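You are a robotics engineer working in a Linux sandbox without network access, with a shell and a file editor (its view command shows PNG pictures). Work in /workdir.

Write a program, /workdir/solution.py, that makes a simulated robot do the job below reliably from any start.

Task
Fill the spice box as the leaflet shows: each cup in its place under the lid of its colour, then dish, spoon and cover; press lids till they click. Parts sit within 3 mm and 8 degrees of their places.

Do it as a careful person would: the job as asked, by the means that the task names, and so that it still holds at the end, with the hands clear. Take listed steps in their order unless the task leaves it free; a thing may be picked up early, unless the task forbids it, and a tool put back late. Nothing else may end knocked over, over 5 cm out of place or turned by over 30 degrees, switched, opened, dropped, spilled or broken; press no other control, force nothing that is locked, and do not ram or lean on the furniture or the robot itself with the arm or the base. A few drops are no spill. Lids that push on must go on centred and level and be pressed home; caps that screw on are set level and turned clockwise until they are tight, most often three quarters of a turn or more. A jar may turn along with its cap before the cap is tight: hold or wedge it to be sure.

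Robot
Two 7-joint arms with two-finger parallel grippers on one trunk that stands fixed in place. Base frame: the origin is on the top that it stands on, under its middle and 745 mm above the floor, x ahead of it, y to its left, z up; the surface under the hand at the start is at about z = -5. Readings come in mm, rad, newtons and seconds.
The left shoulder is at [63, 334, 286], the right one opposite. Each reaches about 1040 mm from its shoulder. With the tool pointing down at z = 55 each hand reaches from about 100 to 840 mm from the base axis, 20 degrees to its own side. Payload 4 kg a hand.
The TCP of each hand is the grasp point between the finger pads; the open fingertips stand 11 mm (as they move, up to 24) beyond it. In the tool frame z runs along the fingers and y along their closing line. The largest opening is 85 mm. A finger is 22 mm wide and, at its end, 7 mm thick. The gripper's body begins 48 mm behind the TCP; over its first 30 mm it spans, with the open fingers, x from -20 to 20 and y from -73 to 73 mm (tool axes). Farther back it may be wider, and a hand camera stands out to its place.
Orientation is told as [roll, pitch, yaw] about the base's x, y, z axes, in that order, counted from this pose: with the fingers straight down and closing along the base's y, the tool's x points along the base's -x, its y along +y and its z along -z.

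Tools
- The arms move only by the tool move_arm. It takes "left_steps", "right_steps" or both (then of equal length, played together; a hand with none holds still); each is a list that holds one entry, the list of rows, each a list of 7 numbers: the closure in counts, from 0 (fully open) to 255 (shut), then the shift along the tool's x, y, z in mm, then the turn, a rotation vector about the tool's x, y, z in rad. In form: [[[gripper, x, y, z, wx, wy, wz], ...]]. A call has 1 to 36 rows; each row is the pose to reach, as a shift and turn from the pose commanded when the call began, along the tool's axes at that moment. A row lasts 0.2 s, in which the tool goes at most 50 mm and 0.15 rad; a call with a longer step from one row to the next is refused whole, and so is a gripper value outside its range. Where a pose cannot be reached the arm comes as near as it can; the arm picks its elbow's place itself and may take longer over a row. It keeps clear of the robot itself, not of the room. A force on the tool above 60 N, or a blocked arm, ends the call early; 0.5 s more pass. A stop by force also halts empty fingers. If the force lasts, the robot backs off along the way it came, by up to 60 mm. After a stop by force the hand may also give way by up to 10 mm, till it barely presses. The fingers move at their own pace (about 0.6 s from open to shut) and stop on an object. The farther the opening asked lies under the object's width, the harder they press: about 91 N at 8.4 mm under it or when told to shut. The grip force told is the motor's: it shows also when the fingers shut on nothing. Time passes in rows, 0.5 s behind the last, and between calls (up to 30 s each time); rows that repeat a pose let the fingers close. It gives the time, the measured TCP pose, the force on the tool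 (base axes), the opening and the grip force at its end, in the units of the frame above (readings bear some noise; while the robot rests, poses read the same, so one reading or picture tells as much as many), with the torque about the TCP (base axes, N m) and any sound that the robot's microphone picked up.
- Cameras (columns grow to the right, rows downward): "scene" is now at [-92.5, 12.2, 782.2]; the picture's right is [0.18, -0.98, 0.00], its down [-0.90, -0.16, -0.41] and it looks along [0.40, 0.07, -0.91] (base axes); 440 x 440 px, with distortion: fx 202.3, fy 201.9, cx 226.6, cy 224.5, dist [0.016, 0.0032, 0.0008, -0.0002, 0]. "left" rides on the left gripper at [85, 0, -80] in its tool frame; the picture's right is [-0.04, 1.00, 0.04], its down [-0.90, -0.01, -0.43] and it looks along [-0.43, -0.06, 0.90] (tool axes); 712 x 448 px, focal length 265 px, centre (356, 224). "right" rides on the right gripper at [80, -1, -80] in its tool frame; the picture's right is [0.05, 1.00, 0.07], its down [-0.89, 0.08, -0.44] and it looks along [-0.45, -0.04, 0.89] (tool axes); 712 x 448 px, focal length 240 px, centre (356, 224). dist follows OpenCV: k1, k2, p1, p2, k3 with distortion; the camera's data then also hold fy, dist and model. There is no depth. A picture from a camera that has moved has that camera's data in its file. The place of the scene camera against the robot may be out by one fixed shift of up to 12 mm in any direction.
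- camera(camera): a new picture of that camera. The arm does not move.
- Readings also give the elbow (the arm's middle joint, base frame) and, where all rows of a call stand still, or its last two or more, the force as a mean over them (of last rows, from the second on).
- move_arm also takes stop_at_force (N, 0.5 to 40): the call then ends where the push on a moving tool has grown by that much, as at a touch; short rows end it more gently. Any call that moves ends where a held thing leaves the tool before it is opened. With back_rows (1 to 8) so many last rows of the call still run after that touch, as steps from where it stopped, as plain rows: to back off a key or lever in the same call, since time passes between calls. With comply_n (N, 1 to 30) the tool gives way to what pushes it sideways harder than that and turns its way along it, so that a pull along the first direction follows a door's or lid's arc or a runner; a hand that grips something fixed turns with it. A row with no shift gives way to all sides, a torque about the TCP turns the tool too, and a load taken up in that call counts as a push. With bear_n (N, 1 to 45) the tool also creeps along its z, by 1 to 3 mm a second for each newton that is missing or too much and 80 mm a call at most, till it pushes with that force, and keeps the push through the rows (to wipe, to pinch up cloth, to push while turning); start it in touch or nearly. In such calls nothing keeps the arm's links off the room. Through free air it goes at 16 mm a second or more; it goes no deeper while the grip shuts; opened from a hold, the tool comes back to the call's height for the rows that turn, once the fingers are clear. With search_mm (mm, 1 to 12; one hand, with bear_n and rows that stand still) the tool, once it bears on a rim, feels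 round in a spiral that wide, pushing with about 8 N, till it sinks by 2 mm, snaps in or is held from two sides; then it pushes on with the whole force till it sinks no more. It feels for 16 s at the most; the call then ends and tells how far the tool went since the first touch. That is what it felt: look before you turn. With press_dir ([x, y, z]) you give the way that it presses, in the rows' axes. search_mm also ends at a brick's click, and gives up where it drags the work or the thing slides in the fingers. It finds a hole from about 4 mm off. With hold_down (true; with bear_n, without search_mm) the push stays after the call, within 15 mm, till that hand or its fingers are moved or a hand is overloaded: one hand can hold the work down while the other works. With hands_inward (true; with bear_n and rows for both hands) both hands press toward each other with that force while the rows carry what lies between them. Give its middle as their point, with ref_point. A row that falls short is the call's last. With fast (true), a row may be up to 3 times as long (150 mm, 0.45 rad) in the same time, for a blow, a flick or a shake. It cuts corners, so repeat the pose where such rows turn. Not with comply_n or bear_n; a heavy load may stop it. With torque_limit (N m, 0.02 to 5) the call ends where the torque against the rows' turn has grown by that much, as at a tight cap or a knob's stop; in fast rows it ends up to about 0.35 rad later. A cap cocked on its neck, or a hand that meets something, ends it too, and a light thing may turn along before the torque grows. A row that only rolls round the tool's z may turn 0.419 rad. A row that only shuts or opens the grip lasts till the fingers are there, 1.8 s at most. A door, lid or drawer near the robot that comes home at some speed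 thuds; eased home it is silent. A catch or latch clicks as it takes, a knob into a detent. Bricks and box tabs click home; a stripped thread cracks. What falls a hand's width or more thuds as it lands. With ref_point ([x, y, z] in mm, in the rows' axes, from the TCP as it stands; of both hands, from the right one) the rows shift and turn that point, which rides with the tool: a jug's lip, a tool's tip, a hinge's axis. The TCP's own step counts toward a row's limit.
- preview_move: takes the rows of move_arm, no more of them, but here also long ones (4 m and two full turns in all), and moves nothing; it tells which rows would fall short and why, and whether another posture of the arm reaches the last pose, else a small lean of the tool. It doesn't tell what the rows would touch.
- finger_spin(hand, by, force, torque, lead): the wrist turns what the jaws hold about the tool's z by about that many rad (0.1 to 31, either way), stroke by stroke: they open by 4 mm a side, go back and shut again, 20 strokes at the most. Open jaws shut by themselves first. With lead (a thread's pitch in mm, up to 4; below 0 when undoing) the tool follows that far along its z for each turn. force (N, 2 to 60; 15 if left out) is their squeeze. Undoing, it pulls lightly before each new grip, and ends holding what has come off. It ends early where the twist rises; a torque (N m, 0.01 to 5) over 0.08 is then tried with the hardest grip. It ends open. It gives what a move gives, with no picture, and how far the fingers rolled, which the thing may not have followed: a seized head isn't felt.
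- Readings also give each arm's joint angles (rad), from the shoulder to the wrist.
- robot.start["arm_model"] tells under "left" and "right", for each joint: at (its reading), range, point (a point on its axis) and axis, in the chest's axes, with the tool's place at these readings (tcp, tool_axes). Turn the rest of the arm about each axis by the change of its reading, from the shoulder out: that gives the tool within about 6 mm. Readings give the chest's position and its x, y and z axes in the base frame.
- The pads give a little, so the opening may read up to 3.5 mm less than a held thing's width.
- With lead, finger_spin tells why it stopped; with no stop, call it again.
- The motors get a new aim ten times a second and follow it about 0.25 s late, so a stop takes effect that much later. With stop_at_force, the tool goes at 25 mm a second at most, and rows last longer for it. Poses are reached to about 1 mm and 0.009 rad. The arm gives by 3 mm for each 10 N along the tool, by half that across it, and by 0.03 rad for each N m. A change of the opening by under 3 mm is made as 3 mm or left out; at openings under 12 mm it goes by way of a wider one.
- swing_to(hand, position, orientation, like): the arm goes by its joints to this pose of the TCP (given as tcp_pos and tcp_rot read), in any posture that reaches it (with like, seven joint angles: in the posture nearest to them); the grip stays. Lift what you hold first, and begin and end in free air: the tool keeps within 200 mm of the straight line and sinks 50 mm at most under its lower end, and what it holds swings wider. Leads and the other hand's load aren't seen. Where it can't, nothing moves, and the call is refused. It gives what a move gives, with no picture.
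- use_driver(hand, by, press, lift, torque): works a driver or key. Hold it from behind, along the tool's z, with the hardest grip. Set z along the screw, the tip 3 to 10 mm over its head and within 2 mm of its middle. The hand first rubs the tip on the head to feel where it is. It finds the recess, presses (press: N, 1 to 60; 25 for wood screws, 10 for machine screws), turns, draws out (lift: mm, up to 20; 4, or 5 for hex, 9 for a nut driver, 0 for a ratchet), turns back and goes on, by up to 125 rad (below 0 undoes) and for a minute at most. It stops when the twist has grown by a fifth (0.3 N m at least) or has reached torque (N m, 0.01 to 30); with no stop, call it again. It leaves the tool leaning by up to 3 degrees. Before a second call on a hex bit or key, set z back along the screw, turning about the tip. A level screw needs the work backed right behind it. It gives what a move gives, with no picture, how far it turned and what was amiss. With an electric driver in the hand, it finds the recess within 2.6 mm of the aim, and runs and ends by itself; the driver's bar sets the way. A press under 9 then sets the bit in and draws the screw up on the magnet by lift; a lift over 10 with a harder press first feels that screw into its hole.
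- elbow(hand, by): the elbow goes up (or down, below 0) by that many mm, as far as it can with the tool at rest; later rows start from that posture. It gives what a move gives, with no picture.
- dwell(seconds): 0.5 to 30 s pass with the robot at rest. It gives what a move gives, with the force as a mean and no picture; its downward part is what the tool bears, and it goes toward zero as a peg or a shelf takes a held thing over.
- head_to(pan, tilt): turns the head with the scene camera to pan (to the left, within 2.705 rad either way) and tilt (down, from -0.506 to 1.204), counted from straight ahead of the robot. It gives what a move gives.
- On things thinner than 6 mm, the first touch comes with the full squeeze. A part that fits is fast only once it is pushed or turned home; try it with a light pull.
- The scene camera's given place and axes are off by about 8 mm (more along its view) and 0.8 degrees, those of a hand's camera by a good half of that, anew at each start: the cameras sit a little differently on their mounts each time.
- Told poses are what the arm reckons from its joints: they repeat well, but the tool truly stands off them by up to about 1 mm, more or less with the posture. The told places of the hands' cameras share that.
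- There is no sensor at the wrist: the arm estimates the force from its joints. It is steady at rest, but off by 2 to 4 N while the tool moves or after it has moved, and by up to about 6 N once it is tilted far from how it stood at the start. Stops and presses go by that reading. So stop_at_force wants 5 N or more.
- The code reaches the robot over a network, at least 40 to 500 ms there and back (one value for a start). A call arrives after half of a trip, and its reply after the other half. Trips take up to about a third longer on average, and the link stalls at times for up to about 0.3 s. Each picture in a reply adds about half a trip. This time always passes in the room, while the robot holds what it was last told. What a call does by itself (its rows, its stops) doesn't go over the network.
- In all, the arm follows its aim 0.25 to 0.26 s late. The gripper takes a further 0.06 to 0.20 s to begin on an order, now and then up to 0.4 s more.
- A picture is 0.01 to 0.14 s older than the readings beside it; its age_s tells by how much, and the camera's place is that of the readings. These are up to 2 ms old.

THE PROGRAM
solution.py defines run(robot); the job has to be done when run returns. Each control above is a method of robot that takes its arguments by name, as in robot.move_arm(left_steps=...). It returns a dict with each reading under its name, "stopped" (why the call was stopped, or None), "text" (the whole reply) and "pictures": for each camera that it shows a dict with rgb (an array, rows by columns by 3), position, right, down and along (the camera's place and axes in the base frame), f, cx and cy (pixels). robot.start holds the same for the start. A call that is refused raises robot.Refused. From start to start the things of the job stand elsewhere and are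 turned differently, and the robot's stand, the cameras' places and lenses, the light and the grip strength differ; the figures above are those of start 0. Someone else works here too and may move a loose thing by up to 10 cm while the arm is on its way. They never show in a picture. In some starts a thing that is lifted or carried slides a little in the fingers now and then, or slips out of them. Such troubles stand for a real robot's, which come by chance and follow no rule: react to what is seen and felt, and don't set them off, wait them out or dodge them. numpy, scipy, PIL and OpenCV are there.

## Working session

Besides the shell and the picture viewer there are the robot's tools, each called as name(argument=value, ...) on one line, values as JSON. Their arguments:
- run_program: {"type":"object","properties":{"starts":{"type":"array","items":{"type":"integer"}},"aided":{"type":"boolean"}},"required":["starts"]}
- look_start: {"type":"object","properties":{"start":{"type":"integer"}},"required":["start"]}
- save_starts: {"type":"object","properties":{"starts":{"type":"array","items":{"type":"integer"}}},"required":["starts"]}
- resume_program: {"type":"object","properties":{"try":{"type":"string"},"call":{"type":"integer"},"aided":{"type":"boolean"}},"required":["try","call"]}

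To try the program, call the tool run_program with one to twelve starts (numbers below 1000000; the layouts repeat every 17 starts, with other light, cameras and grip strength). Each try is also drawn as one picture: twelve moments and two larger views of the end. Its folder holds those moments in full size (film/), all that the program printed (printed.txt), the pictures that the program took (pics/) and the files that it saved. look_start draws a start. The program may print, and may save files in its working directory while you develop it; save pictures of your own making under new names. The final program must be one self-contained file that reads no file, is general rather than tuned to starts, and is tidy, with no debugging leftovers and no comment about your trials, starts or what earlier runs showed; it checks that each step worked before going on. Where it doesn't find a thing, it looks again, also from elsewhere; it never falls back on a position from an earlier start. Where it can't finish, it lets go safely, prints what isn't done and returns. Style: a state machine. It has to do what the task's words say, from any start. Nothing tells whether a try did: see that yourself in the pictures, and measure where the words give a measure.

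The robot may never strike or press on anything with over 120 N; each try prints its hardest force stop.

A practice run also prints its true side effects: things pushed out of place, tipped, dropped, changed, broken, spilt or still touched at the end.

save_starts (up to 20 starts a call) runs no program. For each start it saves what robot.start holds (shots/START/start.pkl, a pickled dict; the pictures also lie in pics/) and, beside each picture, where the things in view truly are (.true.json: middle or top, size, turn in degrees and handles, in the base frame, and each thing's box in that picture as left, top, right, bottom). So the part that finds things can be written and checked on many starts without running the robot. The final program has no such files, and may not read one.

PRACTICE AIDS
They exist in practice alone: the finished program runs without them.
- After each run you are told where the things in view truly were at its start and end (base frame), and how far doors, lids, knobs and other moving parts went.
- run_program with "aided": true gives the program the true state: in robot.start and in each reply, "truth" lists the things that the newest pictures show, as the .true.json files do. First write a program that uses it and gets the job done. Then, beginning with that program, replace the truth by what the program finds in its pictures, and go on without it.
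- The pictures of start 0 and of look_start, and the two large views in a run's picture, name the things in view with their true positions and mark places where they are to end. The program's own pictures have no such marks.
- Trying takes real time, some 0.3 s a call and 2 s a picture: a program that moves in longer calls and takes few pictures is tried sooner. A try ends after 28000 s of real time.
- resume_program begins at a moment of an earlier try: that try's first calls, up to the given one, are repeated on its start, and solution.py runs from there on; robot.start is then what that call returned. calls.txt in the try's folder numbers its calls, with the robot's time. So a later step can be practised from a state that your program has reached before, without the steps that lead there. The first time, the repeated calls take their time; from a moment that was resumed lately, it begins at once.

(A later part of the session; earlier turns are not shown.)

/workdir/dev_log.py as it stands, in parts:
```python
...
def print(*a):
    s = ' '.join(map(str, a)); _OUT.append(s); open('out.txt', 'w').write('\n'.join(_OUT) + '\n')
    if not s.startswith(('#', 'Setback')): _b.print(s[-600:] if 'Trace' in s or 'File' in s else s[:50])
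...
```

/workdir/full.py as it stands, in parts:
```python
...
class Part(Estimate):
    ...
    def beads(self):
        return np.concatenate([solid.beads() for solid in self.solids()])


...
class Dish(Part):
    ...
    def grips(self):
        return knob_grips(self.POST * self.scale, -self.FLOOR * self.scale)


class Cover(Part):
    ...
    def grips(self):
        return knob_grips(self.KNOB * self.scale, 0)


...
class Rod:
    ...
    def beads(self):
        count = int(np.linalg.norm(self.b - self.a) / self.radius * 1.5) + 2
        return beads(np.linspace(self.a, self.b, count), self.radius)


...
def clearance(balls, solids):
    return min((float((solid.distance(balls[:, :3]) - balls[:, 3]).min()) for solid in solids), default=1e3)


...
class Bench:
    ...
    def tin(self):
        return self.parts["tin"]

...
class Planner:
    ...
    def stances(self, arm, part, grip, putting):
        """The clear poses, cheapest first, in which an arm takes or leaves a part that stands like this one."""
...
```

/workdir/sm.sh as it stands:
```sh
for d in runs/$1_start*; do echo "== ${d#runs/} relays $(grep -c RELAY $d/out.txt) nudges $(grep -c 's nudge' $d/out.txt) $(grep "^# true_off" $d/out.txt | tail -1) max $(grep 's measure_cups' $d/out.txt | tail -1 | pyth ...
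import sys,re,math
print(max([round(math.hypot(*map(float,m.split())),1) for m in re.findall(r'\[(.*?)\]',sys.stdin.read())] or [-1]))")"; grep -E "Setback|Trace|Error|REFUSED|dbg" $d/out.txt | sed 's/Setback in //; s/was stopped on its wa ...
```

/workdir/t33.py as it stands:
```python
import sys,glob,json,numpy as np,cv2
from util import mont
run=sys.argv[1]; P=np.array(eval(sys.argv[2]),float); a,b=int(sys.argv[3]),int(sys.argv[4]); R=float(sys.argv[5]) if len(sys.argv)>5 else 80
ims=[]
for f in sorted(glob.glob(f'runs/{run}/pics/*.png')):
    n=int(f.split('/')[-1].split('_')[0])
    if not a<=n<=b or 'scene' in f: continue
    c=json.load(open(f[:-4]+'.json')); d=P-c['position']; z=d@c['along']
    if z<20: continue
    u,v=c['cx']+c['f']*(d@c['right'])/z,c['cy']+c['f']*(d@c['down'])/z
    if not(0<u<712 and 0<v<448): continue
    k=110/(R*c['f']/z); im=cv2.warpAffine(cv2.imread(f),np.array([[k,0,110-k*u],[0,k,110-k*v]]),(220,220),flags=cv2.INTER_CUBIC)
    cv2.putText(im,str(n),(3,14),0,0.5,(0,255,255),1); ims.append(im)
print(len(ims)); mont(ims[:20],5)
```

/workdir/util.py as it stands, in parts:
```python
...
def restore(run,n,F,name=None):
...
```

```bash
cd /workdir && sh sm.sh 033 10; python3 t33.py 033_start40900 "[73,-417,10]" 0 330 130; grep -n "white lid" runs/033_start40900/out.txt runs/032_start25005/out.txt runs/031_start13003/out.txt | grep -v Setb | cut -c1-120; grep -n -B3 -A8 "box is no" runs/033_start40500/out.txt | cut -c1-110
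```

```text
== 033_start40100 relays 1 nudges 3  max 1.2
      1 grasp: the fingers shut to 0.0 mm on the green lid
== 033_start40200 relays 0 nudges 3  max 1.3
== 033_start40300 relays 3 nudges 4  max 1.1
      1 approach: the spoon lies a little differently
== 033_start40400 relays 3 nudges 4  max 1.2
      1 approach: the right arm finds no way to the yellow cup
      1 carry: the left arm  5 (left hand): the held thing left the tool
      1 carry: the left arm  7 (left hand): the held thing left the tool
      1 approach: the black lid lies a little differently
== 033_start40500 relays 3 nudges 3  max 1.1
      1 sight: the box is no longer where it was
== 033_start40600 relays 3 nudges 1  max 1.1
      1 sight: the orange cup has slid in the fingers
      1 approach: the spoon lies a little differently
== 033_start40700 relays 2 nudges 6  max 1.2
      1 approach: the spoon lies a little differently
== 033_start40800 relays 2 nudges 3  max 1.2
== 033_start40900 relays 3 nudges 0  max -1
      1 grasp: the fingers shut to 0.0 mm on the white lid
     15 choose: no hand can get at the white lid
== 033_start41000 relays 3 nudges 3  max 1.1
      1 sight: the yellow cup has slid in the fingers
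      1 approach: the red cup lies a little differently
      1 approach: the spoon lies a little differently
== 033_start41100 relays 2 nudges 1  max 1.2
      1 approach: the spoon lies a little differently
      1 carry: the left arm  1 (left hand): the held thing left the tool
== 033_start41200 relays 2 nudges 1  max 0.9
21
runs/033_start40900/out.txt:67:#240 483s choose white lid right risk 4.0 w 16.0 drop 0 cost 15.5 RELAY
runs/033_start40900/out.txt:171:Not fitted: white lid, dish, spoon, cover.
runs/032_start25005/out.txt:79:#294 533s choose white lid right risk 2.8 w 16.0 drop 0 cost 16.1 RELAY
runs/032_start25005/out.txt:84:#308 557s choose white lid right risk 1.4 w 16.0 drop 0 cost 6.9 
runs/031_start13003/out.txt:70:#257 487s choose white lid right risk 4.0 w 16.0 drop 0 cost 15.5 RELAY
runs/031_start13003/out.txt:75:#271 513s choose white lid right risk 1.4 w 16.0 drop 0 cost 6.0 
3-#44 89s approach  sup 0.69
4-#47 97s grasp width 47.1 f 93.1
5-#53 100s sight hold [-0.1 -0.7  0.   0. ] q 0.64 held  tin 
6:Setback in sight: the box is no longer where it was
7-#54 101s recover 
8-#55 101s rethink 
9-#57 103s sight hold [0.  0.1 0.  0. ] q 0.66 held  tin 
10-#59 111s set_down dz [-0.2 -0.   0.7] F [-1.5, -1.0, 2.2] 
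11-#62 114s inspect  sup 0.00 off [-0.3 -0.1  0. ]
12-#63 114s choose red cup right risk 0.0 w 48.0 drop 10 cost 5.1 
13-#63 121s approach  sup 0.82
14-#66 128s grasp width 48.1 f 90.6
```

View /workdir/tmp/a.png

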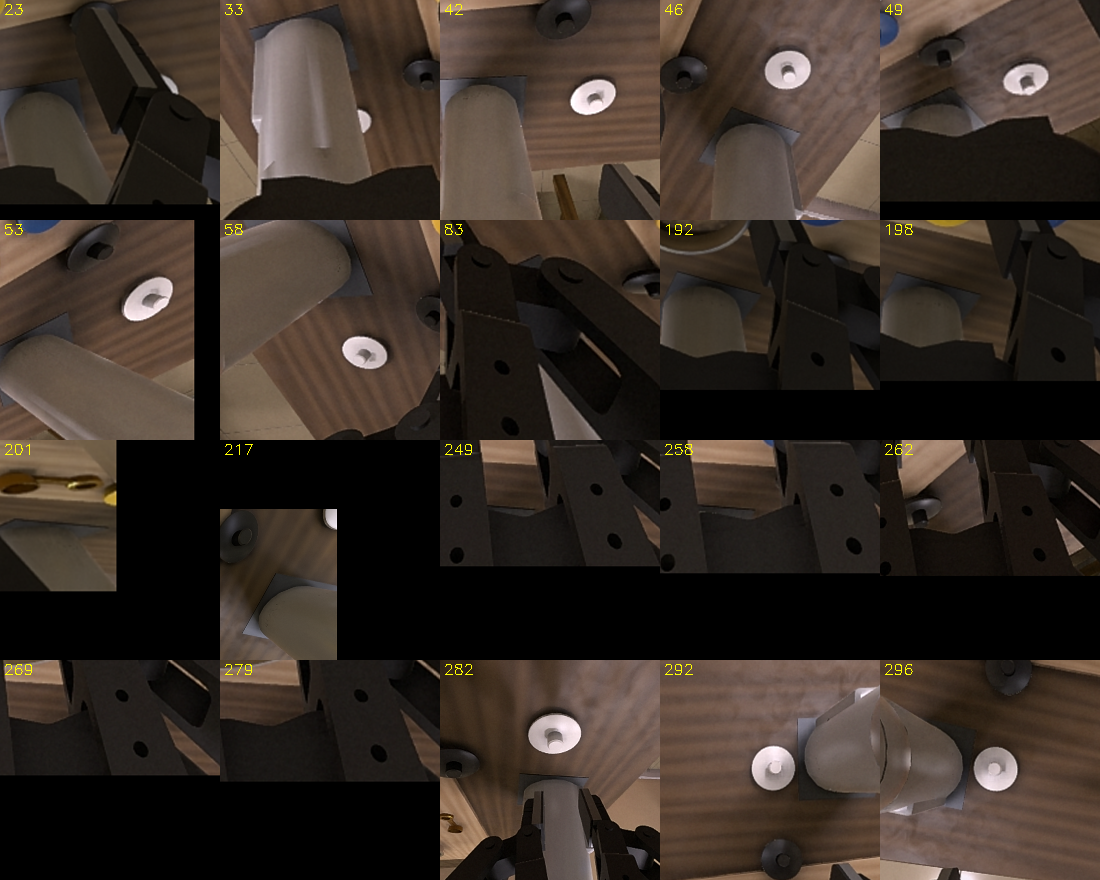

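```bash
cd /workdir && grep -A4 "^def pointing_down" src/*.py; grep -A2 "^TRUNK" src/*.py; cat > t43.py <<'E'
import full as F, numpy as np, sys
from util import *
job,b,view,L=restore('033_start40900',330,F,'choose')
b.parts={'tin':b.tin}; b.fitted=[]; P=job.planner
rows=[]
for x in range(260,-41,-30):
    s=''
    for K,yaw in ((F.Lid,0),(F.Cup,0),(F.Spoon,0),(F.Spoon,1.6)):
        for y in range(60,-600,-30):
            p=K(b.size,(x,y,b.board.values[2]-8+K.FOOT*b.tin.scale),yaw,colour='red' if K is not F.Spoon else None)
            if F.clearance(p.beads(),F.TRUNK+job.rig.arms[1].base)<-6: s+='#'; continue
            s+='.' if any(P.stances(a,p,g,False) for g in p.grips() for a in P.arms) else 'X'
        s+='  '
    print(f'{x:4d}',s)
E
time python3 t43.py
```

```text
src/b_geom.py:def pointing_down(camera_side, lean=0.0):
src/b_geom.py-    """Tool axes with the fingers down and the camera toward a bearing; lean swings the fingers that way."""
src/b_geom.py-    x = heading(camera_side)
src/b_geom.py-    return np.column_stack([x, np.cross(-UP, x), -UP]) @ turn([0, lean, 0])
src/f_body.py:TRUNK = [Rod((0, 0, -20), (0, 0, 15), 55), Rod((0, 0, 0), (0, 0, 110), 32), Rod((-55, 0, 108), (50, 0, 108), 34),
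src/f_body.py-         Rod((0, 0, 130), (-85, 0, 450), 28), Rod((-85, 0, 450), (-105, 0, 720), 30)]
src/f_body.py-
 260 ......................  ......................  XXXXXXXXXXXXXXXXXXXXXX  XXXXXXXXXXXXXXXXXXXXXX  
 230 ......................  ......................  XXXXXXXXXXXXXXXXXXXXXX  XXXXXXXXXXXXXXXXXXXXXX  
 200 ......................  ......................  XXXXXXXXXXXXXXXXXXXXXX  XXXXXXXXXXXXXXXXXXXXXX  
 170 ......................  ......................  XXXXXXXXXXXXXXXXXXXXXX  XXXXXX.......XXXXXXXXX  
 140 ......................  ......................  XXXX.......XXXXXXXXXX.  ....X.......XXXXXXXXXX  
 110 ............###X......  ............###X......  .XXX.......XX#XXXXXXX.  ...XXX......X####XXXXX  
  80 ..X........#####X.....  ...........#####......  ..X.......XX###XXXXXX.  ..XXXXX....X#####XXXXX  
  50 .###.......#####X.....  .###.......#####......  .###X.....XX###XXXXXXX  .#####X....X#####XXXXX  
  20 #####......X###X......  #####......X###X......  X###X....XXX###XXXXXXX  .######....X#####XXXXX  
 -10 #####......XX#XX......  #####.......X#X.......  #####X...XXX###XXXXXXX  #######.....XXXXXXXXXX  
 -40 #####........X........  #####........X........  #####X....XX###XXXXXXX  X#####XXXXXXXXXXXXXXXX  
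real	1m0.273s
user	1m0.319s
sys	0m0.076s
```

```bash
cd /workdir && wc -l src/*.py && cat src/d_shapes.py
```

```text
    54 src/a_head.py
    80 src/b_geom.py
   182 src/c_vision.py
   394 src/d_shapes.py
   255 src/e_find.py
   118 src/f_body.py
   212 src/g_arm.py
   312 src/h_bench.py
   138 src/i_pilot.py
   139 src/j_plan.py
   444 src/k_job.py
  2328 total


# ---------------------------------------------------------------- shapes
# A curve has a row for each of its points: the point, its tangent, and a sign that tells
# whether the picture is brighter (1) or darker (-1) on its left as seen from above, or either (0).

def circle(radius, z=0.0, count=48, sign=0, x=0.0):
    angles = np.arange(count) * 2 * np.pi / count
    c, s, o = np.cos(angles), np.sin(angles), np.zeros(count)
    return np.column_stack([x + radius * c, radius * s, o + z, -s, c, o, o + sign])


def disc(radius, z):
    return np.concatenate([circle(radius * share, z, 24) for share in (1 / 3, 2 / 3, 1)])


def line(a, b, count, sign=0):
    a, b = np.asarray(a, float), np.asarray(b, float)
    return np.array([[*(a + (k + 0.5) / count * (b - a)), *unit(b - a), sign] for k in range(count)])


def rectangle(half_x, half_y, count, sign=0):
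    corners = [(half_x, half_y, 0), (-half_x, half_y, 0), (-half_x, -half_y, 0), (half_x, -half_y, 0)]
    return np.concatenate([line(corners[i - 1], corners[i], count, sign) for i in range(4)])


def faces(curve, eye):
    """Where the wall that stands on a curve turns its outside to the eye."""
    return np.sum(np.cross(curve[:, 3:6], UP) * (eye - curve[:, :3]), axis=1) > 0


def silhouette(curve, depth, eye):
    """The outline of a slab with this top edge: its foot on the near side, its top on the far side."""
    return curve - np.outer(faces(curve, eye), [0, 0, depth, 0, 0, 0, 0])


def drum_outline(top, foot, eye):
    """What an eye sees, from any side, of the two end circles of a drum and of its flanks."""
    near = faces(top, eye)
    flanks = [line(top[i, :3], foot[i, :3], int(top[i, 2] - foot[i, 2]) // 4)
              for i in np.flatnonzero(near != np.roll(near, 1))]
    return [top[near | (eye[2] > top[0, 2])], foot[near | (eye[2] < foot[0, 2])]] + flanks


class Board(Estimate):
    """The board's top: x, y, z, the bearing toward the leaflet, its depth and its length."""

    def __init__(self, x, y, facing, z=3.0, length=BOARD_SIZE[0]):
        super().__init__([x, y, z, facing, BOARD_SIZE[1], length], [20, 20, 0, 0.05, 10, 25])

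    @property
    def frame(self):
        return pose(self.values[:3], turn(UP * self.values[3]))

    def outline(self, view):
        return rectangle(150, 400, 40, 1)

    def place(self, points, view=None):
        return apply(self.frame, points * [self.values[4] / 300, self.values[5] / 800, 1])

    def inset(self, point):
        """How far a point lies inside the board's edge."""
        return float(np.min(self.values[4:] / 2 - np.abs(apply(inverse(self.frame), point)[:2])))


class Leaflet(Estimate):
    """The leaning sheet: x, y, z of the middle of its lower edge, the bearing of its back, and its slope."""

    def __init__(self, place, facing):
        super().__init__([*place, facing, LEAFLET_SLOPE], [30, 30, 2, 0.08, 0.02])

    @property
    def stand(self):
        return pose(self.values[:3], turn(UP * self.values[3]))

    @property
    def frame(self):
        """x runs to the reader's right and y up the sheet, from its middle."""
        return (self.stand @ pose(rotation=turn(-UP * np.pi / 2) @ turn([self.values[4], 0, 0]))
                @ pose((0, LEAFLET_SIZE[1] / 2, 0)))

    def outline(self, view):
        return rectangle(LEAFLET_SIZE[0] / 2, LEAFLET_SIZE[1] / 2, 30)

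    def place(self, points, view=None):
        return apply(self.frame, points)


class Pads(Estimate):
    """The edges of the open finger pads, which tell how a camera sits on its hand."""

    def __init__(self, opening):
        super().__init__([], [])
        y, tip = opening / 2 + 0.1, tip_reach(opening)
        heel = tip - 37.2
        edges = np.concatenate([
            line((9, y, tip), (-9, y, tip), 12), line((9, y, heel), (-9, y, heel), 10),
            line((-11, y, tip - 3), (-11, y, heel + 2), 16), line((-11, y + 0.5, heel), (-11, y + 3.5, heel), 4),
            line((11, y + 1.4, tip - 3), (11, y + 1.4, heel + 2), 14), line((11, y + 2, heel), (11, y + 6, heel), 8),
            line((11, y + PAD_THICK, tip - 10), (11, y + PAD_THICK, heel + 2), 12)])
        self.edges = np.concatenate([edges, edges * [1, -1, 1, 1, -1, 1, 1]])

    def outline(self, view):
        return self.edges

    def place(self, points, view):
        return apply(view.tool, points)


class Grip:
    """A way to hold a part: where the fingertips meet in the part's axes, and the tool's axes there.

    On a flat part the fingers feel for what lies under them, by up to sink beyond that pose.
    """

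    def __init__(self, tips, axes, width, room, for_fitting=True, risk=0.0, sink=0.0, swivels=False):
        self.tool = pose(tips - axes[:, 2] * tip_reach(width), axes)
        self.width, self.for_fitting, self.risk, self.sink, self.swivels = width, for_fitting, risk, sink, swivels
        self.opening, self.release = width + room, width + room / 2 + 1


def knob_grips(radius, foot):
    """Grips across an upright knob that keep the fingertips just over its foot."""
    return [Grip(UP * (foot + 1.5 + 11 * np.sin(abs(lean))), pointing_down(0, lean), 2 * radius, 11, abs(lean) < 0.2,
                 8 * abs(lean)) for lean in (0, 0.17, -0.17, 0.35, -0.35, 0.5, -0.5)]


def turning_grips(radius, waist):
    """Grips across the waist of a toppled round part, with the fingers at any angle to its axis."""
    tools = [pointing_down(0, lean) for lean in np.arange(-np.pi, np.pi, np.pi / 16)]
    return [Grip(UP * waist + 4 * axes[:, 2], axes, 2 * radius - 0.5, 12, False) for axes in tools]


class Part(Estimate):
    """A part of the set: x, y, z of the middle of its widest circle, and its turn since its frame was last set.

    RADIUS is that circle's, FOOT and TOP are how far the part reaches below and above it.
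    DIP is how far it sinks, on being fitted, past the first rim that it could meet.
    DRUMS are the cylinders that it is made of: radius, lower end, upper end and, if hollow, inner radius.
    RESTS are the tilts at which it rests on a level surface, FALLS those at which it is looked for after a fall.
    TILTS are those at which it can be let go when it is being righted: it then falls upright, or part of the way.
    """
    RADIUS = FOOT = TOP = DIP = 0.0
    SPREAD = (10, 10, 5, 0.15, 0.15, 0)
    DRUMS = FALLS = TILTS = ()
    RESTS = (0.0,)
    LEAST_SUPPORT = 0.3
    ROUND, CLICKS = True, False
    COLOURS = (None,)

    def __init__(self, size, place=(0, 0, 0), yaw=0.0, colour=None):
        super().__init__([*place, 0, 0, 0], self.SPREAD)
        self.size, self.colour, self.axes = size, colour, turn(UP * yaw)
        self.views = []

    @property
    def name(self):
        return " ".join(filter(None, [self.colour, type(self).__name__.lower()]))

    @property
    def scale(self):
        return self.size.values[0]

    @property
    def centre(self):
        return self.values[:3].copy()

    @property
    def frame(self):
        return pose(self.values[:3], turn(self.values[3:]) @ self.axes)

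    @frame.setter
    def frame(self, matrix):
        self.values[:], self.axes = (*matrix[:3, 3], 0, 0, 0), matrix[:3, :3].copy()
        self.expected = self.values.copy()
        self.spread[5] = 0.2 if self.is_toppled else self.SPREAD[5]

    @property
    def is_toppled(self):
        return tilt_of(self.axes) > 0.8

    @property
    def nearest_rest(self):
        return min(self.RESTS, key=lambda rest: abs(rest - tilt_of(self.frame)))

    def at(self, frame):
        """A like part at another pose."""
        twin = type(self)(self.size, colour=self.colour)
        twin.frame = frame
        return twin

    def end_over_end(self):
        return self.at(pose(self.place(-UP * self.FOOT), self.frame[:3, :3] * [1, -1, -1]))

    @property
    def middle(self):
        return self.place(UP * (self.TOP - self.FOOT) / 2)

    def resting(self, point, axes):
        """A like part with these axes that touches the level surface over a point of it."""
        balls = self.at(pose(rotation=axes)).beads()
        return self.at(pose(point - [*balls[:, :2].mean(axis=0), balls[:, 2].min()], axes))

    def place(self, points, view=None):
        return apply(self.frame, np.asarray(points) * self.scale)

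    def local(self, points):
        return apply(inverse(self.frame), points) / self.scale

    def outline(self, view):
        return np.concatenate(self.curves(self.local(view.eye)))

    def curves(self, eye):
        raise NotImplementedError

    def patches(self, eye):
        """The surfaces that tell its colour, by their names in TONES."""
        return {}

    def solids(self):
        return [Drum(self.frame, *np.multiply(drum, self.scale)) for drum in self.DRUMS]

    def beads(self):
        return np.concatenate([solid.beads() for solid in self.solids()])


class Tin(Part):
    RADIUS, FOOT, INNER, FLOOR, RING = 81.0, 70.0, 78.7, 66.7, 52.0
    SPREAD = (10, 10, 5, 0, 0, 0)
    DRUMS = ((RADIUS, -FOOT, 0, INNER), (RADIUS, -FOOT, -FLOOR))

    def curves(self, eye):
        floor = circle(self.INNER + 0.4, -self.FLOOR, 40)
        at_rim = floor[:, :2] + (eye[:2] - floor[:, :2]) * self.FLOOR / (eye[2] + self.FLOOR)
        return [circle(self.RADIUS, 0, 90), circle(self.INNER, 0, 90), floor[np.hypot(*at_rim.T) < self.INNER - 4]]


class Dish(Part):
    RADIUS, FOOT, INNER, FLOOR, POST, FLANGE, DIP = 81.0, 17.0, 74.8, 13.0, 6.0, 2.0, 15.0
    DRUMS = ((RADIUS, -FOOT, 0, INNER), (INNER, -FOOT, -FLOOR), (POST, -FLOOR, 0))
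    LEAST_SUPPORT = 0.36

    def curves(self, eye):
        return [silhouette(circle(self.RADIUS, 0, 90), self.FLANGE, eye), circle(self.INNER, 0, 90),
                circle(self.POST - 0.5, 0, 12)]

    def grips(self):
        return knob_grips(self.POST * self.scale, -self.FLOOR * self.scale)


class Cover(Part):
    RADIUS, FOOT, TOP, KNOB, DISC, DIP = 85.0, 13.0, 16.0, 12.0, 3.0, 10.0
    DRUMS = ((RADIUS, -FOOT, 0), (KNOB, 0, TOP))
    LEAST_SUPPORT = 0.4
    CLICKS = True

    def curves(self, eye):
        knob = circle(self.KNOB - 0.5, self.TOP, 30, -1)
        return [circle(self.RADIUS - 0.4, -2, 120), silhouette(knob, self.TOP, eye)]

    def grips(self):
        return knob_grips(self.KNOB * self.scale, 0)


class Cup(Part):
    RADIUS, FOOT, INNER, BAND, SPICE, DIP = 25.0, 34.0, 22.5, 3.0, 8.0, 34.0
    DRUMS = ((RADIUS, -FOOT, 0),)
    RESTS = (0.0, np.pi / 2, np.pi)
    FALLS, TILTS = (0.55, 1.1, np.pi / 2, 2.1, 2.6, 2.95), (0.3, 0.6, np.pi / 2)
    LEAST_SUPPORT = 0.35
    COLOURS = COLOURS

    def curves(self, eye):
        foot = circle(self.RADIUS - 1.3, -self.FOOT, 40)
        if self.is_toppled or elevation(eye) < 0.3:
            band = circle(self.RADIUS, -self.BAND, 40)
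            return (drum_outline(circle(self.RADIUS, 0, 40), foot, eye) + [band[faces(band, eye)]]
                    + [circle(self.INNER, 0, 40)] * int(elevation(eye) > 0.45))
        return [circle(self.RADIUS, 0, 40, 1), circle(self.INNER, 0, 40, -1), foot[faces(foot, eye * [0.4, 0.4, 1])]]

    def patches(self, eye):
        wall = np.concatenate([circle(self.RADIUS - 0.5, z, 36) for z in (-10, -16, -22, -28)])
        wall = wall[faces(wall, eye * [0.3, 0.3, 1])]
        if self.is_toppled:
            return {"lid": disc(18, -self.FOOT) if tilt_of(self.axes) > 2.3 else wall}
        return {"wall": wall, "spice": disc(12, -4)}

    def mouth(self, eye):
        """What the eye sees of the steel rim and of the spice, by kind of surface."""
        band = circle(self.RADIUS - 0.3, -self.BAND / 2)
        flank = [("steel", band[faces(band, eye * [0.35, 0.35, 1])])] * (abs(elevation(eye)) < 0.9)
        return flank + [("steel", circle(self.INNER + 1.1, -0.4)), ("spice", circle(12))] * (elevation(eye) > 0.3)

    def grips(self):
        """Pinches of the wall, which need little room, and grips across the cup, which hold it better."""
        inside, outside = np.sqrt((self.INNER * self.scale) ** 2 - 11 ** 2), self.RADIUS * self.scale
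        if self.is_toppled:
            waist = -self.FOOT / 2 * self.scale
            by_ends = [Grip(UP * waist, turn([0, np.pi / 2, 0]) @ pointing_down(side), -2 * waist, 12, False, 1)
                       for side in (np.pi / 2, -np.pi / 2)]
            return turning_grips(outside, waist) + by_ends
        tips = np.array([0, (inside + outside) / 2, 1.3 - self.SPICE * self.scale])
        return ([Grip(tips, pointing_down(side), outside - inside, 9, risk=7) for side in (0, np.pi)]
                + [Grip(-UP * 14, pointing_down(0), 2 * outside, 11)]
                + [Grip(np.array([8 * np.tan(lean), 0, -18]), pointing_down(0, lean), 2 * outside, 11, False,
                        8 * abs(lean)) for lean in (0.2, -0.2, 0.4, -0.4, 0.55, -0.55)])


class Lid(Part):
    RADIUS, FOOT, TOP, KNOB, PLUG, DISC, DIP = 25.0, 8.0, 12.0, 7.5, 20.5, 3.0, 5.0
    DRUMS = ((RADIUS, -FOOT, 0), (KNOB, 0, TOP))
    RESTS = (0.0, 2.55, np.pi)
    FALLS, TILTS = (0.55, 1.0, np.pi / 2, 2.1, 2.55, 3.0), (0.8, 1.0, 1.2, 1.35, 2.42)
    COLOURS = COLOURS
    CLICKS = True

    def curves(self, eye):
        if elevation(eye) > 0.45:
            return [silhouette(circle(self.RADIUS, -1.3, 56), 1.2, eye), circle(self.KNOB - 0.7, self.TOP, 20)]
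        side, waist = np.sign(eye[2]), -self.DISC / 2
        rest = np.concatenate([circle(self.PLUG, -self.FOOT, 20),
                               *drum_outline(circle(self.KNOB, self.TOP, 12), circle(self.KNOB, 0, 12), eye)])
        share = (waist - rest[:, 2:3]) / (eye[2] - rest[:, 2:3])
        crossing = np.linalg.norm(rest[:, :2] + share * (eye[:2] - rest[:, :2]), axis=1)
        return [silhouette(circle(self.RADIUS, waist + side, 48), 2 * side, eye),
                rest[(share[:, 0] < 0) | (crossing > self.RADIUS)]]

    def patches(self, eye):
        if elevation(eye) > 0.45:
            return {"lid": np.concatenate([circle(radius, 0, 24) for radius in (13, 17, 21)])}
        return {"lid": disc(16, -5)}

    def grips(self):
        if self.is_toppled:
            return turning_grips(self.RADIUS * self.scale, -self.DISC)
        return knob_grips(self.KNOB * self.scale, 0)


class Spoon(Part):
    """Its frame lies in the middle of the ring's top, with x toward the bowl."""
    RADIUS, FOOT, TOP, HOLE, BOWL, LENGTH, HANDLE, DIP = 11.5, 4.0, 6.0, 7.2, 13.4, 56.3, 4.0, 13.0
    SPREAD = (10, 10, 5, 0.15, 0.15, 0.3)
    ROUND = False

    def curves(self, eye):
        ring, bowl = circle(self.RADIUS, 0, 28), circle(self.BOWL, self.TOP - 2, 32, x=self.LENGTH)
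        start, end, edge = self.RADIUS + 1, self.LENGTH - self.BOWL - 1, self.HANDLE - 0.3
        flat = np.concatenate([ring[ring[:, 0] < 9], circle(self.HOLE, 0, 20) * [1, 1, 1, -1, -1, -1, 1],
                               line((start, -edge, 0), (end, -edge, 0), 12),
                               line((end, edge, 0), (start, edge, 0), 12)])
        return [silhouette(flat, self.FOOT - 0.7, eye), silhouette(bowl[bowl[:, 0] > end + 3], 2, eye)]

    def solids(self):
        pieces = np.array([(self.LENGTH, self.BOWL, -self.FOOT, self.TOP), (0, self.RADIUS, -self.FOOT, 0)]
                          + [(x, self.HANDLE + 1, -self.FOOT, 0) for x in (15, 23, 31, 39)]) * self.scale
        return [Drum(self.frame @ pose((x, 0, 0)), *drum) for x, *drum in pieces]

    def grips(self):
        """Grips across the handle; and across the bowl, for getting it away from a tall neighbour."""
        handle, bowl = np.array([(27, 0, 0.8 - self.FOOT), (self.LENGTH, 0, 0.5)]) * self.scale
        narrow, wide = 2 * self.HANDLE * self.scale, 2 * self.BOWL * self.scale
        return ([Grip(handle, pointing_down(side), narrow, 11, sink=5) for side in (np.pi, 0)]
                + [Grip(bowl, pointing_down(side), wide, 11, False, 1, sink=2, swivels=True)
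                   for side in np.arange(12) * np.pi / 6])


class Hold(Estimate):
    """How a held part has slid between the pads: along the tool's x and z, round its y and, if it can, round its z."""

    def __init__(self, part, grip, slide=(0, 0, 0)):
        super().__init__([*slide, 0], [2, 1, 0.1, 0.1 * grip.swivels])
        self.part, self.grip = part, grip

    @property
    def frame(self):
        """The part's pose in the tool's frame."""
        x, z, pitch, swivel = self.values
        pivot = UP * (tip_reach(self.grip.width) - 3)
        return pose(pivot + (x, 0, z), turn([0, pitch, swivel])) @ pose(-pivot) @ inverse(self.grip.tool)

    @property
    def has_slid(self):
        return np.hypot(*self.values[:2]) > 4 or abs(self.values[2]) > 0.06

    def as_grip(self):
        grip = copy.copy(self.grip)
        grip.tool = inverse(self.frame)
        return grip

    def outline(self, view):
        return self.part.at(view.tool @ self.frame).outline(view)

    def place(self, points, view):
        return apply(view.tool @ self.frame, points * self.part.scale)
```

```bash
cd /workdir && cat t43.py && cat src/j_plan.py
```

```text
import full as F, numpy as np, sys
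from util import *
job,b,view,L=restore('033_start40900',330,F,'choose')
b.parts={'tin':b.tin}; b.fitted=[]; P=job.planner
rows=[]
for x in range(260,-41,-30):
    s=''
    for K,yaw in ((F.Lid,0),(F.Cup,0),(F.Spoon,0),(F.Spoon,1.6)):
        for y in range(60,-600,-30):
            p=K(b.size,(x,y,b.board.values[2]-8+K.FOOT*b.tin.scale),yaw,colour='red' if K is not F.Spoon else None)
            if F.clearance(p.beads(),F.TRUNK+job.rig.arms[1].base)<-6: s+='#'; continue
            s+='.' if any(P.stances(a,p,g,False) for g in p.grips() for a in P.arms) else 'X'
        s+='  '
    print(f'{x:4d}',s)


# ---------------------------------------------------------------- planning a transfer

Stance = namedtuple("Stance", "cost tool drop", defaults=[0.0])
Transfer = namedtuple("Transfer", "part arm grip pick put drop fitting cost")


def cheapest(options):
    return min(options, key=lambda option: option.cost, default=None)


def backed_off(tool, by):
    """A pose drawn back as nearly upward as the planes of the pads allow."""
    return shifted(tool, by * unit(UP - tool[:3, 1] * tool[2, 1]))


def aligned(frame, part):
    """The part's pose; for a round one, turned about its axis to lie nearest to the given frame."""
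    axes = turn_between(frame[:3, 2], part.frame[:3, 2]) @ frame[:3, :3]
    return pose(part.centre, axes) if part.ROUND else part.frame


class Planner:
    """Chooses the arm, the grip and the poses for moving a part: to its place, or else to a free spot on the way."""

    def __init__(self, pilot):
        self.pilot, self.bench, self.arms = pilot, pilot.bench, pilot.rig.arms
        self.failed = []

    def failures_at(self, tool):
        return sum(flat_distance(tool[:3, 3], bad[:3, 3]) < 20 and angle_between(tool, bad) < 0.5
                   for bad in self.failed)

    def overlook(self, tool, part):
        """The pose from which the hand sees both what it holds and where it will set that down."""
        return shifted(tool, UP * (self.bench.ceiling - part.beads()[:, 2].min()) - 30 * heading(bearing(tool[:3, 0])))

    def stances(self, arm, part, grip, putting):
        """The clear poses, cheapest first, in which an arm takes or leaves a part that stands like this one."""
        axes = part.frame[:3, :3]
        spins = [turn(UP * (bearing(axes[2]) + k * np.pi / 12)) for k in range(24)] if part.ROUND else [np.eye(3)]
        tools = [pose(part.centre, spin @ axes if putting else axes @ spin) @ grip.tool for spin in spins]
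        tools = [tool for tool in tools if tool[2, 2] < -0.45 and abs(tool[2, 1]) < 0.45 and arm.slack(tool) > 0]
        if not tools:
            return []
        solids = self.pilot.solids(arm, skip=[part.name])
        solids = [s for s in solids if not isinstance(s, Drum) or s.distance(part.centre) < 220]
        screens = [known.solids()[0] for name, known in self.bench.parts.items() if name != part.name]
        hand = arm.hand_beads(grip.release if putting else grip.opening)
        rim = part.place(circle(part.RADIUS, 0, 16)[:, :3])
        drops = range(0, 18, 2) if putting and grip.for_fitting and isinstance(part, Cup) else [0]
        found = []
        for tool in tools:
            above = self.overlook(tool, part) if putting else backed_off(tool, HOVER)
            ease = min(arm.ease(tool), arm.ease(above))
            room = self.pilot.margin(arm, [above], hand, solids) if ease > 0 else 0
            for drop in drops if room > 4 else ():
                lowest = backed_off(tool, drop + (0.5 if drop else 3))
                margin = self.pilot.margin(arm, [lowest, backed_off(lowest, 20)], hand, solids)
                if margin >= 1:
                    cost = (grip.risk + 3 / min(margin, 12) + 20 / room + 15 / (ease + 5) + 0.1 * drop
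                            + 2 * abs(tool[2, 1]) + 0.2 * abs(arm.to_polar(tool)[5]) + 3 * self.failures_at(tool)
                            + 3 * hidden(rim, apply(above, arm.camera[:3, 3]), screens).mean())
                    found.append(Stance(cost, tool, drop))
                    break
        return sorted(found, key=lambda stance: stance.cost)

    def transfers(self, part, picks, goal, fitting, extra_cost=0.0):
        """The ways to bring a part, from one of these picks, to stand like goal."""
        for (arm, grip), takes in picks.items():
            puts = self.stances(arm, goal, grip, True) if takes else []
            for take, put in itertools.product(takes[:10], puts[:10]):
                roll = abs(arm.to_polar(take.tool)[5] - arm.to_polar(put.tool)[5])
                cost = take.cost + put.cost + (0.15 + np.hypot(*put.tool[:2, 2])) * roll + 0.7 * self.pilot.is_home(arm)
                yield Transfer(part, arm, grip, take.tool, put.tool, put.drop, fitting, cost + extra_cost)

    def free_spots(self, part):
        """Points of the board or the top before it, clear of all else; those on the part's way to the tin first."""
        board, solids = self.bench.board, self.bench.solids([part.name]) + TRUNK
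        reach = np.ptp(part.at(pose()).beads()[:, 0]) / 2 + 15 * part.is_toppled
        space = np.concatenate([circle(r, 4, 24)[:, :3] for r in np.arange(reach + 25, 0, -16)])
        shunned = [part.centre] + [bad[:3, 3] for bad in self.failed]
        spots = []
        for point in level_grid(board.frame, np.arange(-300, 130, 25), np.arange(-500, 501, 25)).reshape(-1, 3):
            inset = board.inset(point)
            point = point - UP * BOARD_THICK * (inset < 0)
            if (abs(inset) > reach + 8 and all(flat_distance(point, other) > 50 for other in shunned)
                    and clearance(beads(space + point, 3), solids) > 0):
                spots.append(point)
        return sorted(spots, key=lambda spot: sum(flat_distance(spot, end.centre) for end in (part, self.bench.tin)))

    def picks(self, part, fitting):
        return {(arm, grip): self.stances(arm, part, grip, False)
                for arm in self.arms for grip in part.grips() if grip.for_fitting or not fitting}

    def to_place(self, part, picks):
        return cheapest(self.transfers(part, picks, part.at(self.bench.place_of(part)), True))

    def to_free_spot(self, part, picks):
        """A transfer to a spot where a hand can take the part, righting it on the way if need be.

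        If the part is due, it must be possible to fit it from there, and the cost of that is counted in.
        """
        upright = levelled(part.frame, 0)[:3, :3]
        leaning = [turn([0, sign * tilt, 0]) for tilt in part.TILTS for sign in (1, -1)]
        spots = self.free_spots(part) if any(picks.values()) else []
        for spot in spots[:10] + spots[10:160:3]:
            goals = [part.resting(spot, axes) for axes in (leaning if part.is_toppled else [upright])]
            relay = cheapest(transfer for goal in goals
                             for transfer in self.transfers(part, picks, goal, False, 8 * tilt_of(goal.frame)))
            there = part.resting(spot, upright)
            next_picks = self.picks(there, True) if relay else {}
            if part.name not in self.bench.undone()[0] and any(next_picks.values()):
                return relay
            if any(next_picks.values()) and (onward := self.to_place(there, next_picks)):
                return relay._replace(cost=relay.cost + onward.cost)
        return None

    def plan(self, part):
        """The next transfer that gets a part nearer to being fitted, or None."""
        direct = self.to_place(part, self.picks(part, True))
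        if direct and direct.cost < PLAIN_COST:
            return direct
        return cheapest(filter(None, [direct, self.to_free_spot(part, self.picks(part, False))]))

    def nudge(self, part):
        """A way to take hold of a fitted part where it stands, or None."""
        return cheapest(Transfer(part, arm, grip, takes[0].tool, None, 0, True, takes[0].cost)
                        for (arm, grip), takes in self.picks(part, True).items() if takes)

    def make_room(self, part):
        """A transfer that takes a loose neighbour away from a part, or None."""
        for name, other in self.bench.parts.items():
            if name not in ["tin", part.name] + self.bench.fitted and clearance(part.beads(), other.solids()) < 40:
                transfer = self.to_free_spot(other, self.picks(other, False))
                if transfer:
                    return transfer
        return None
```

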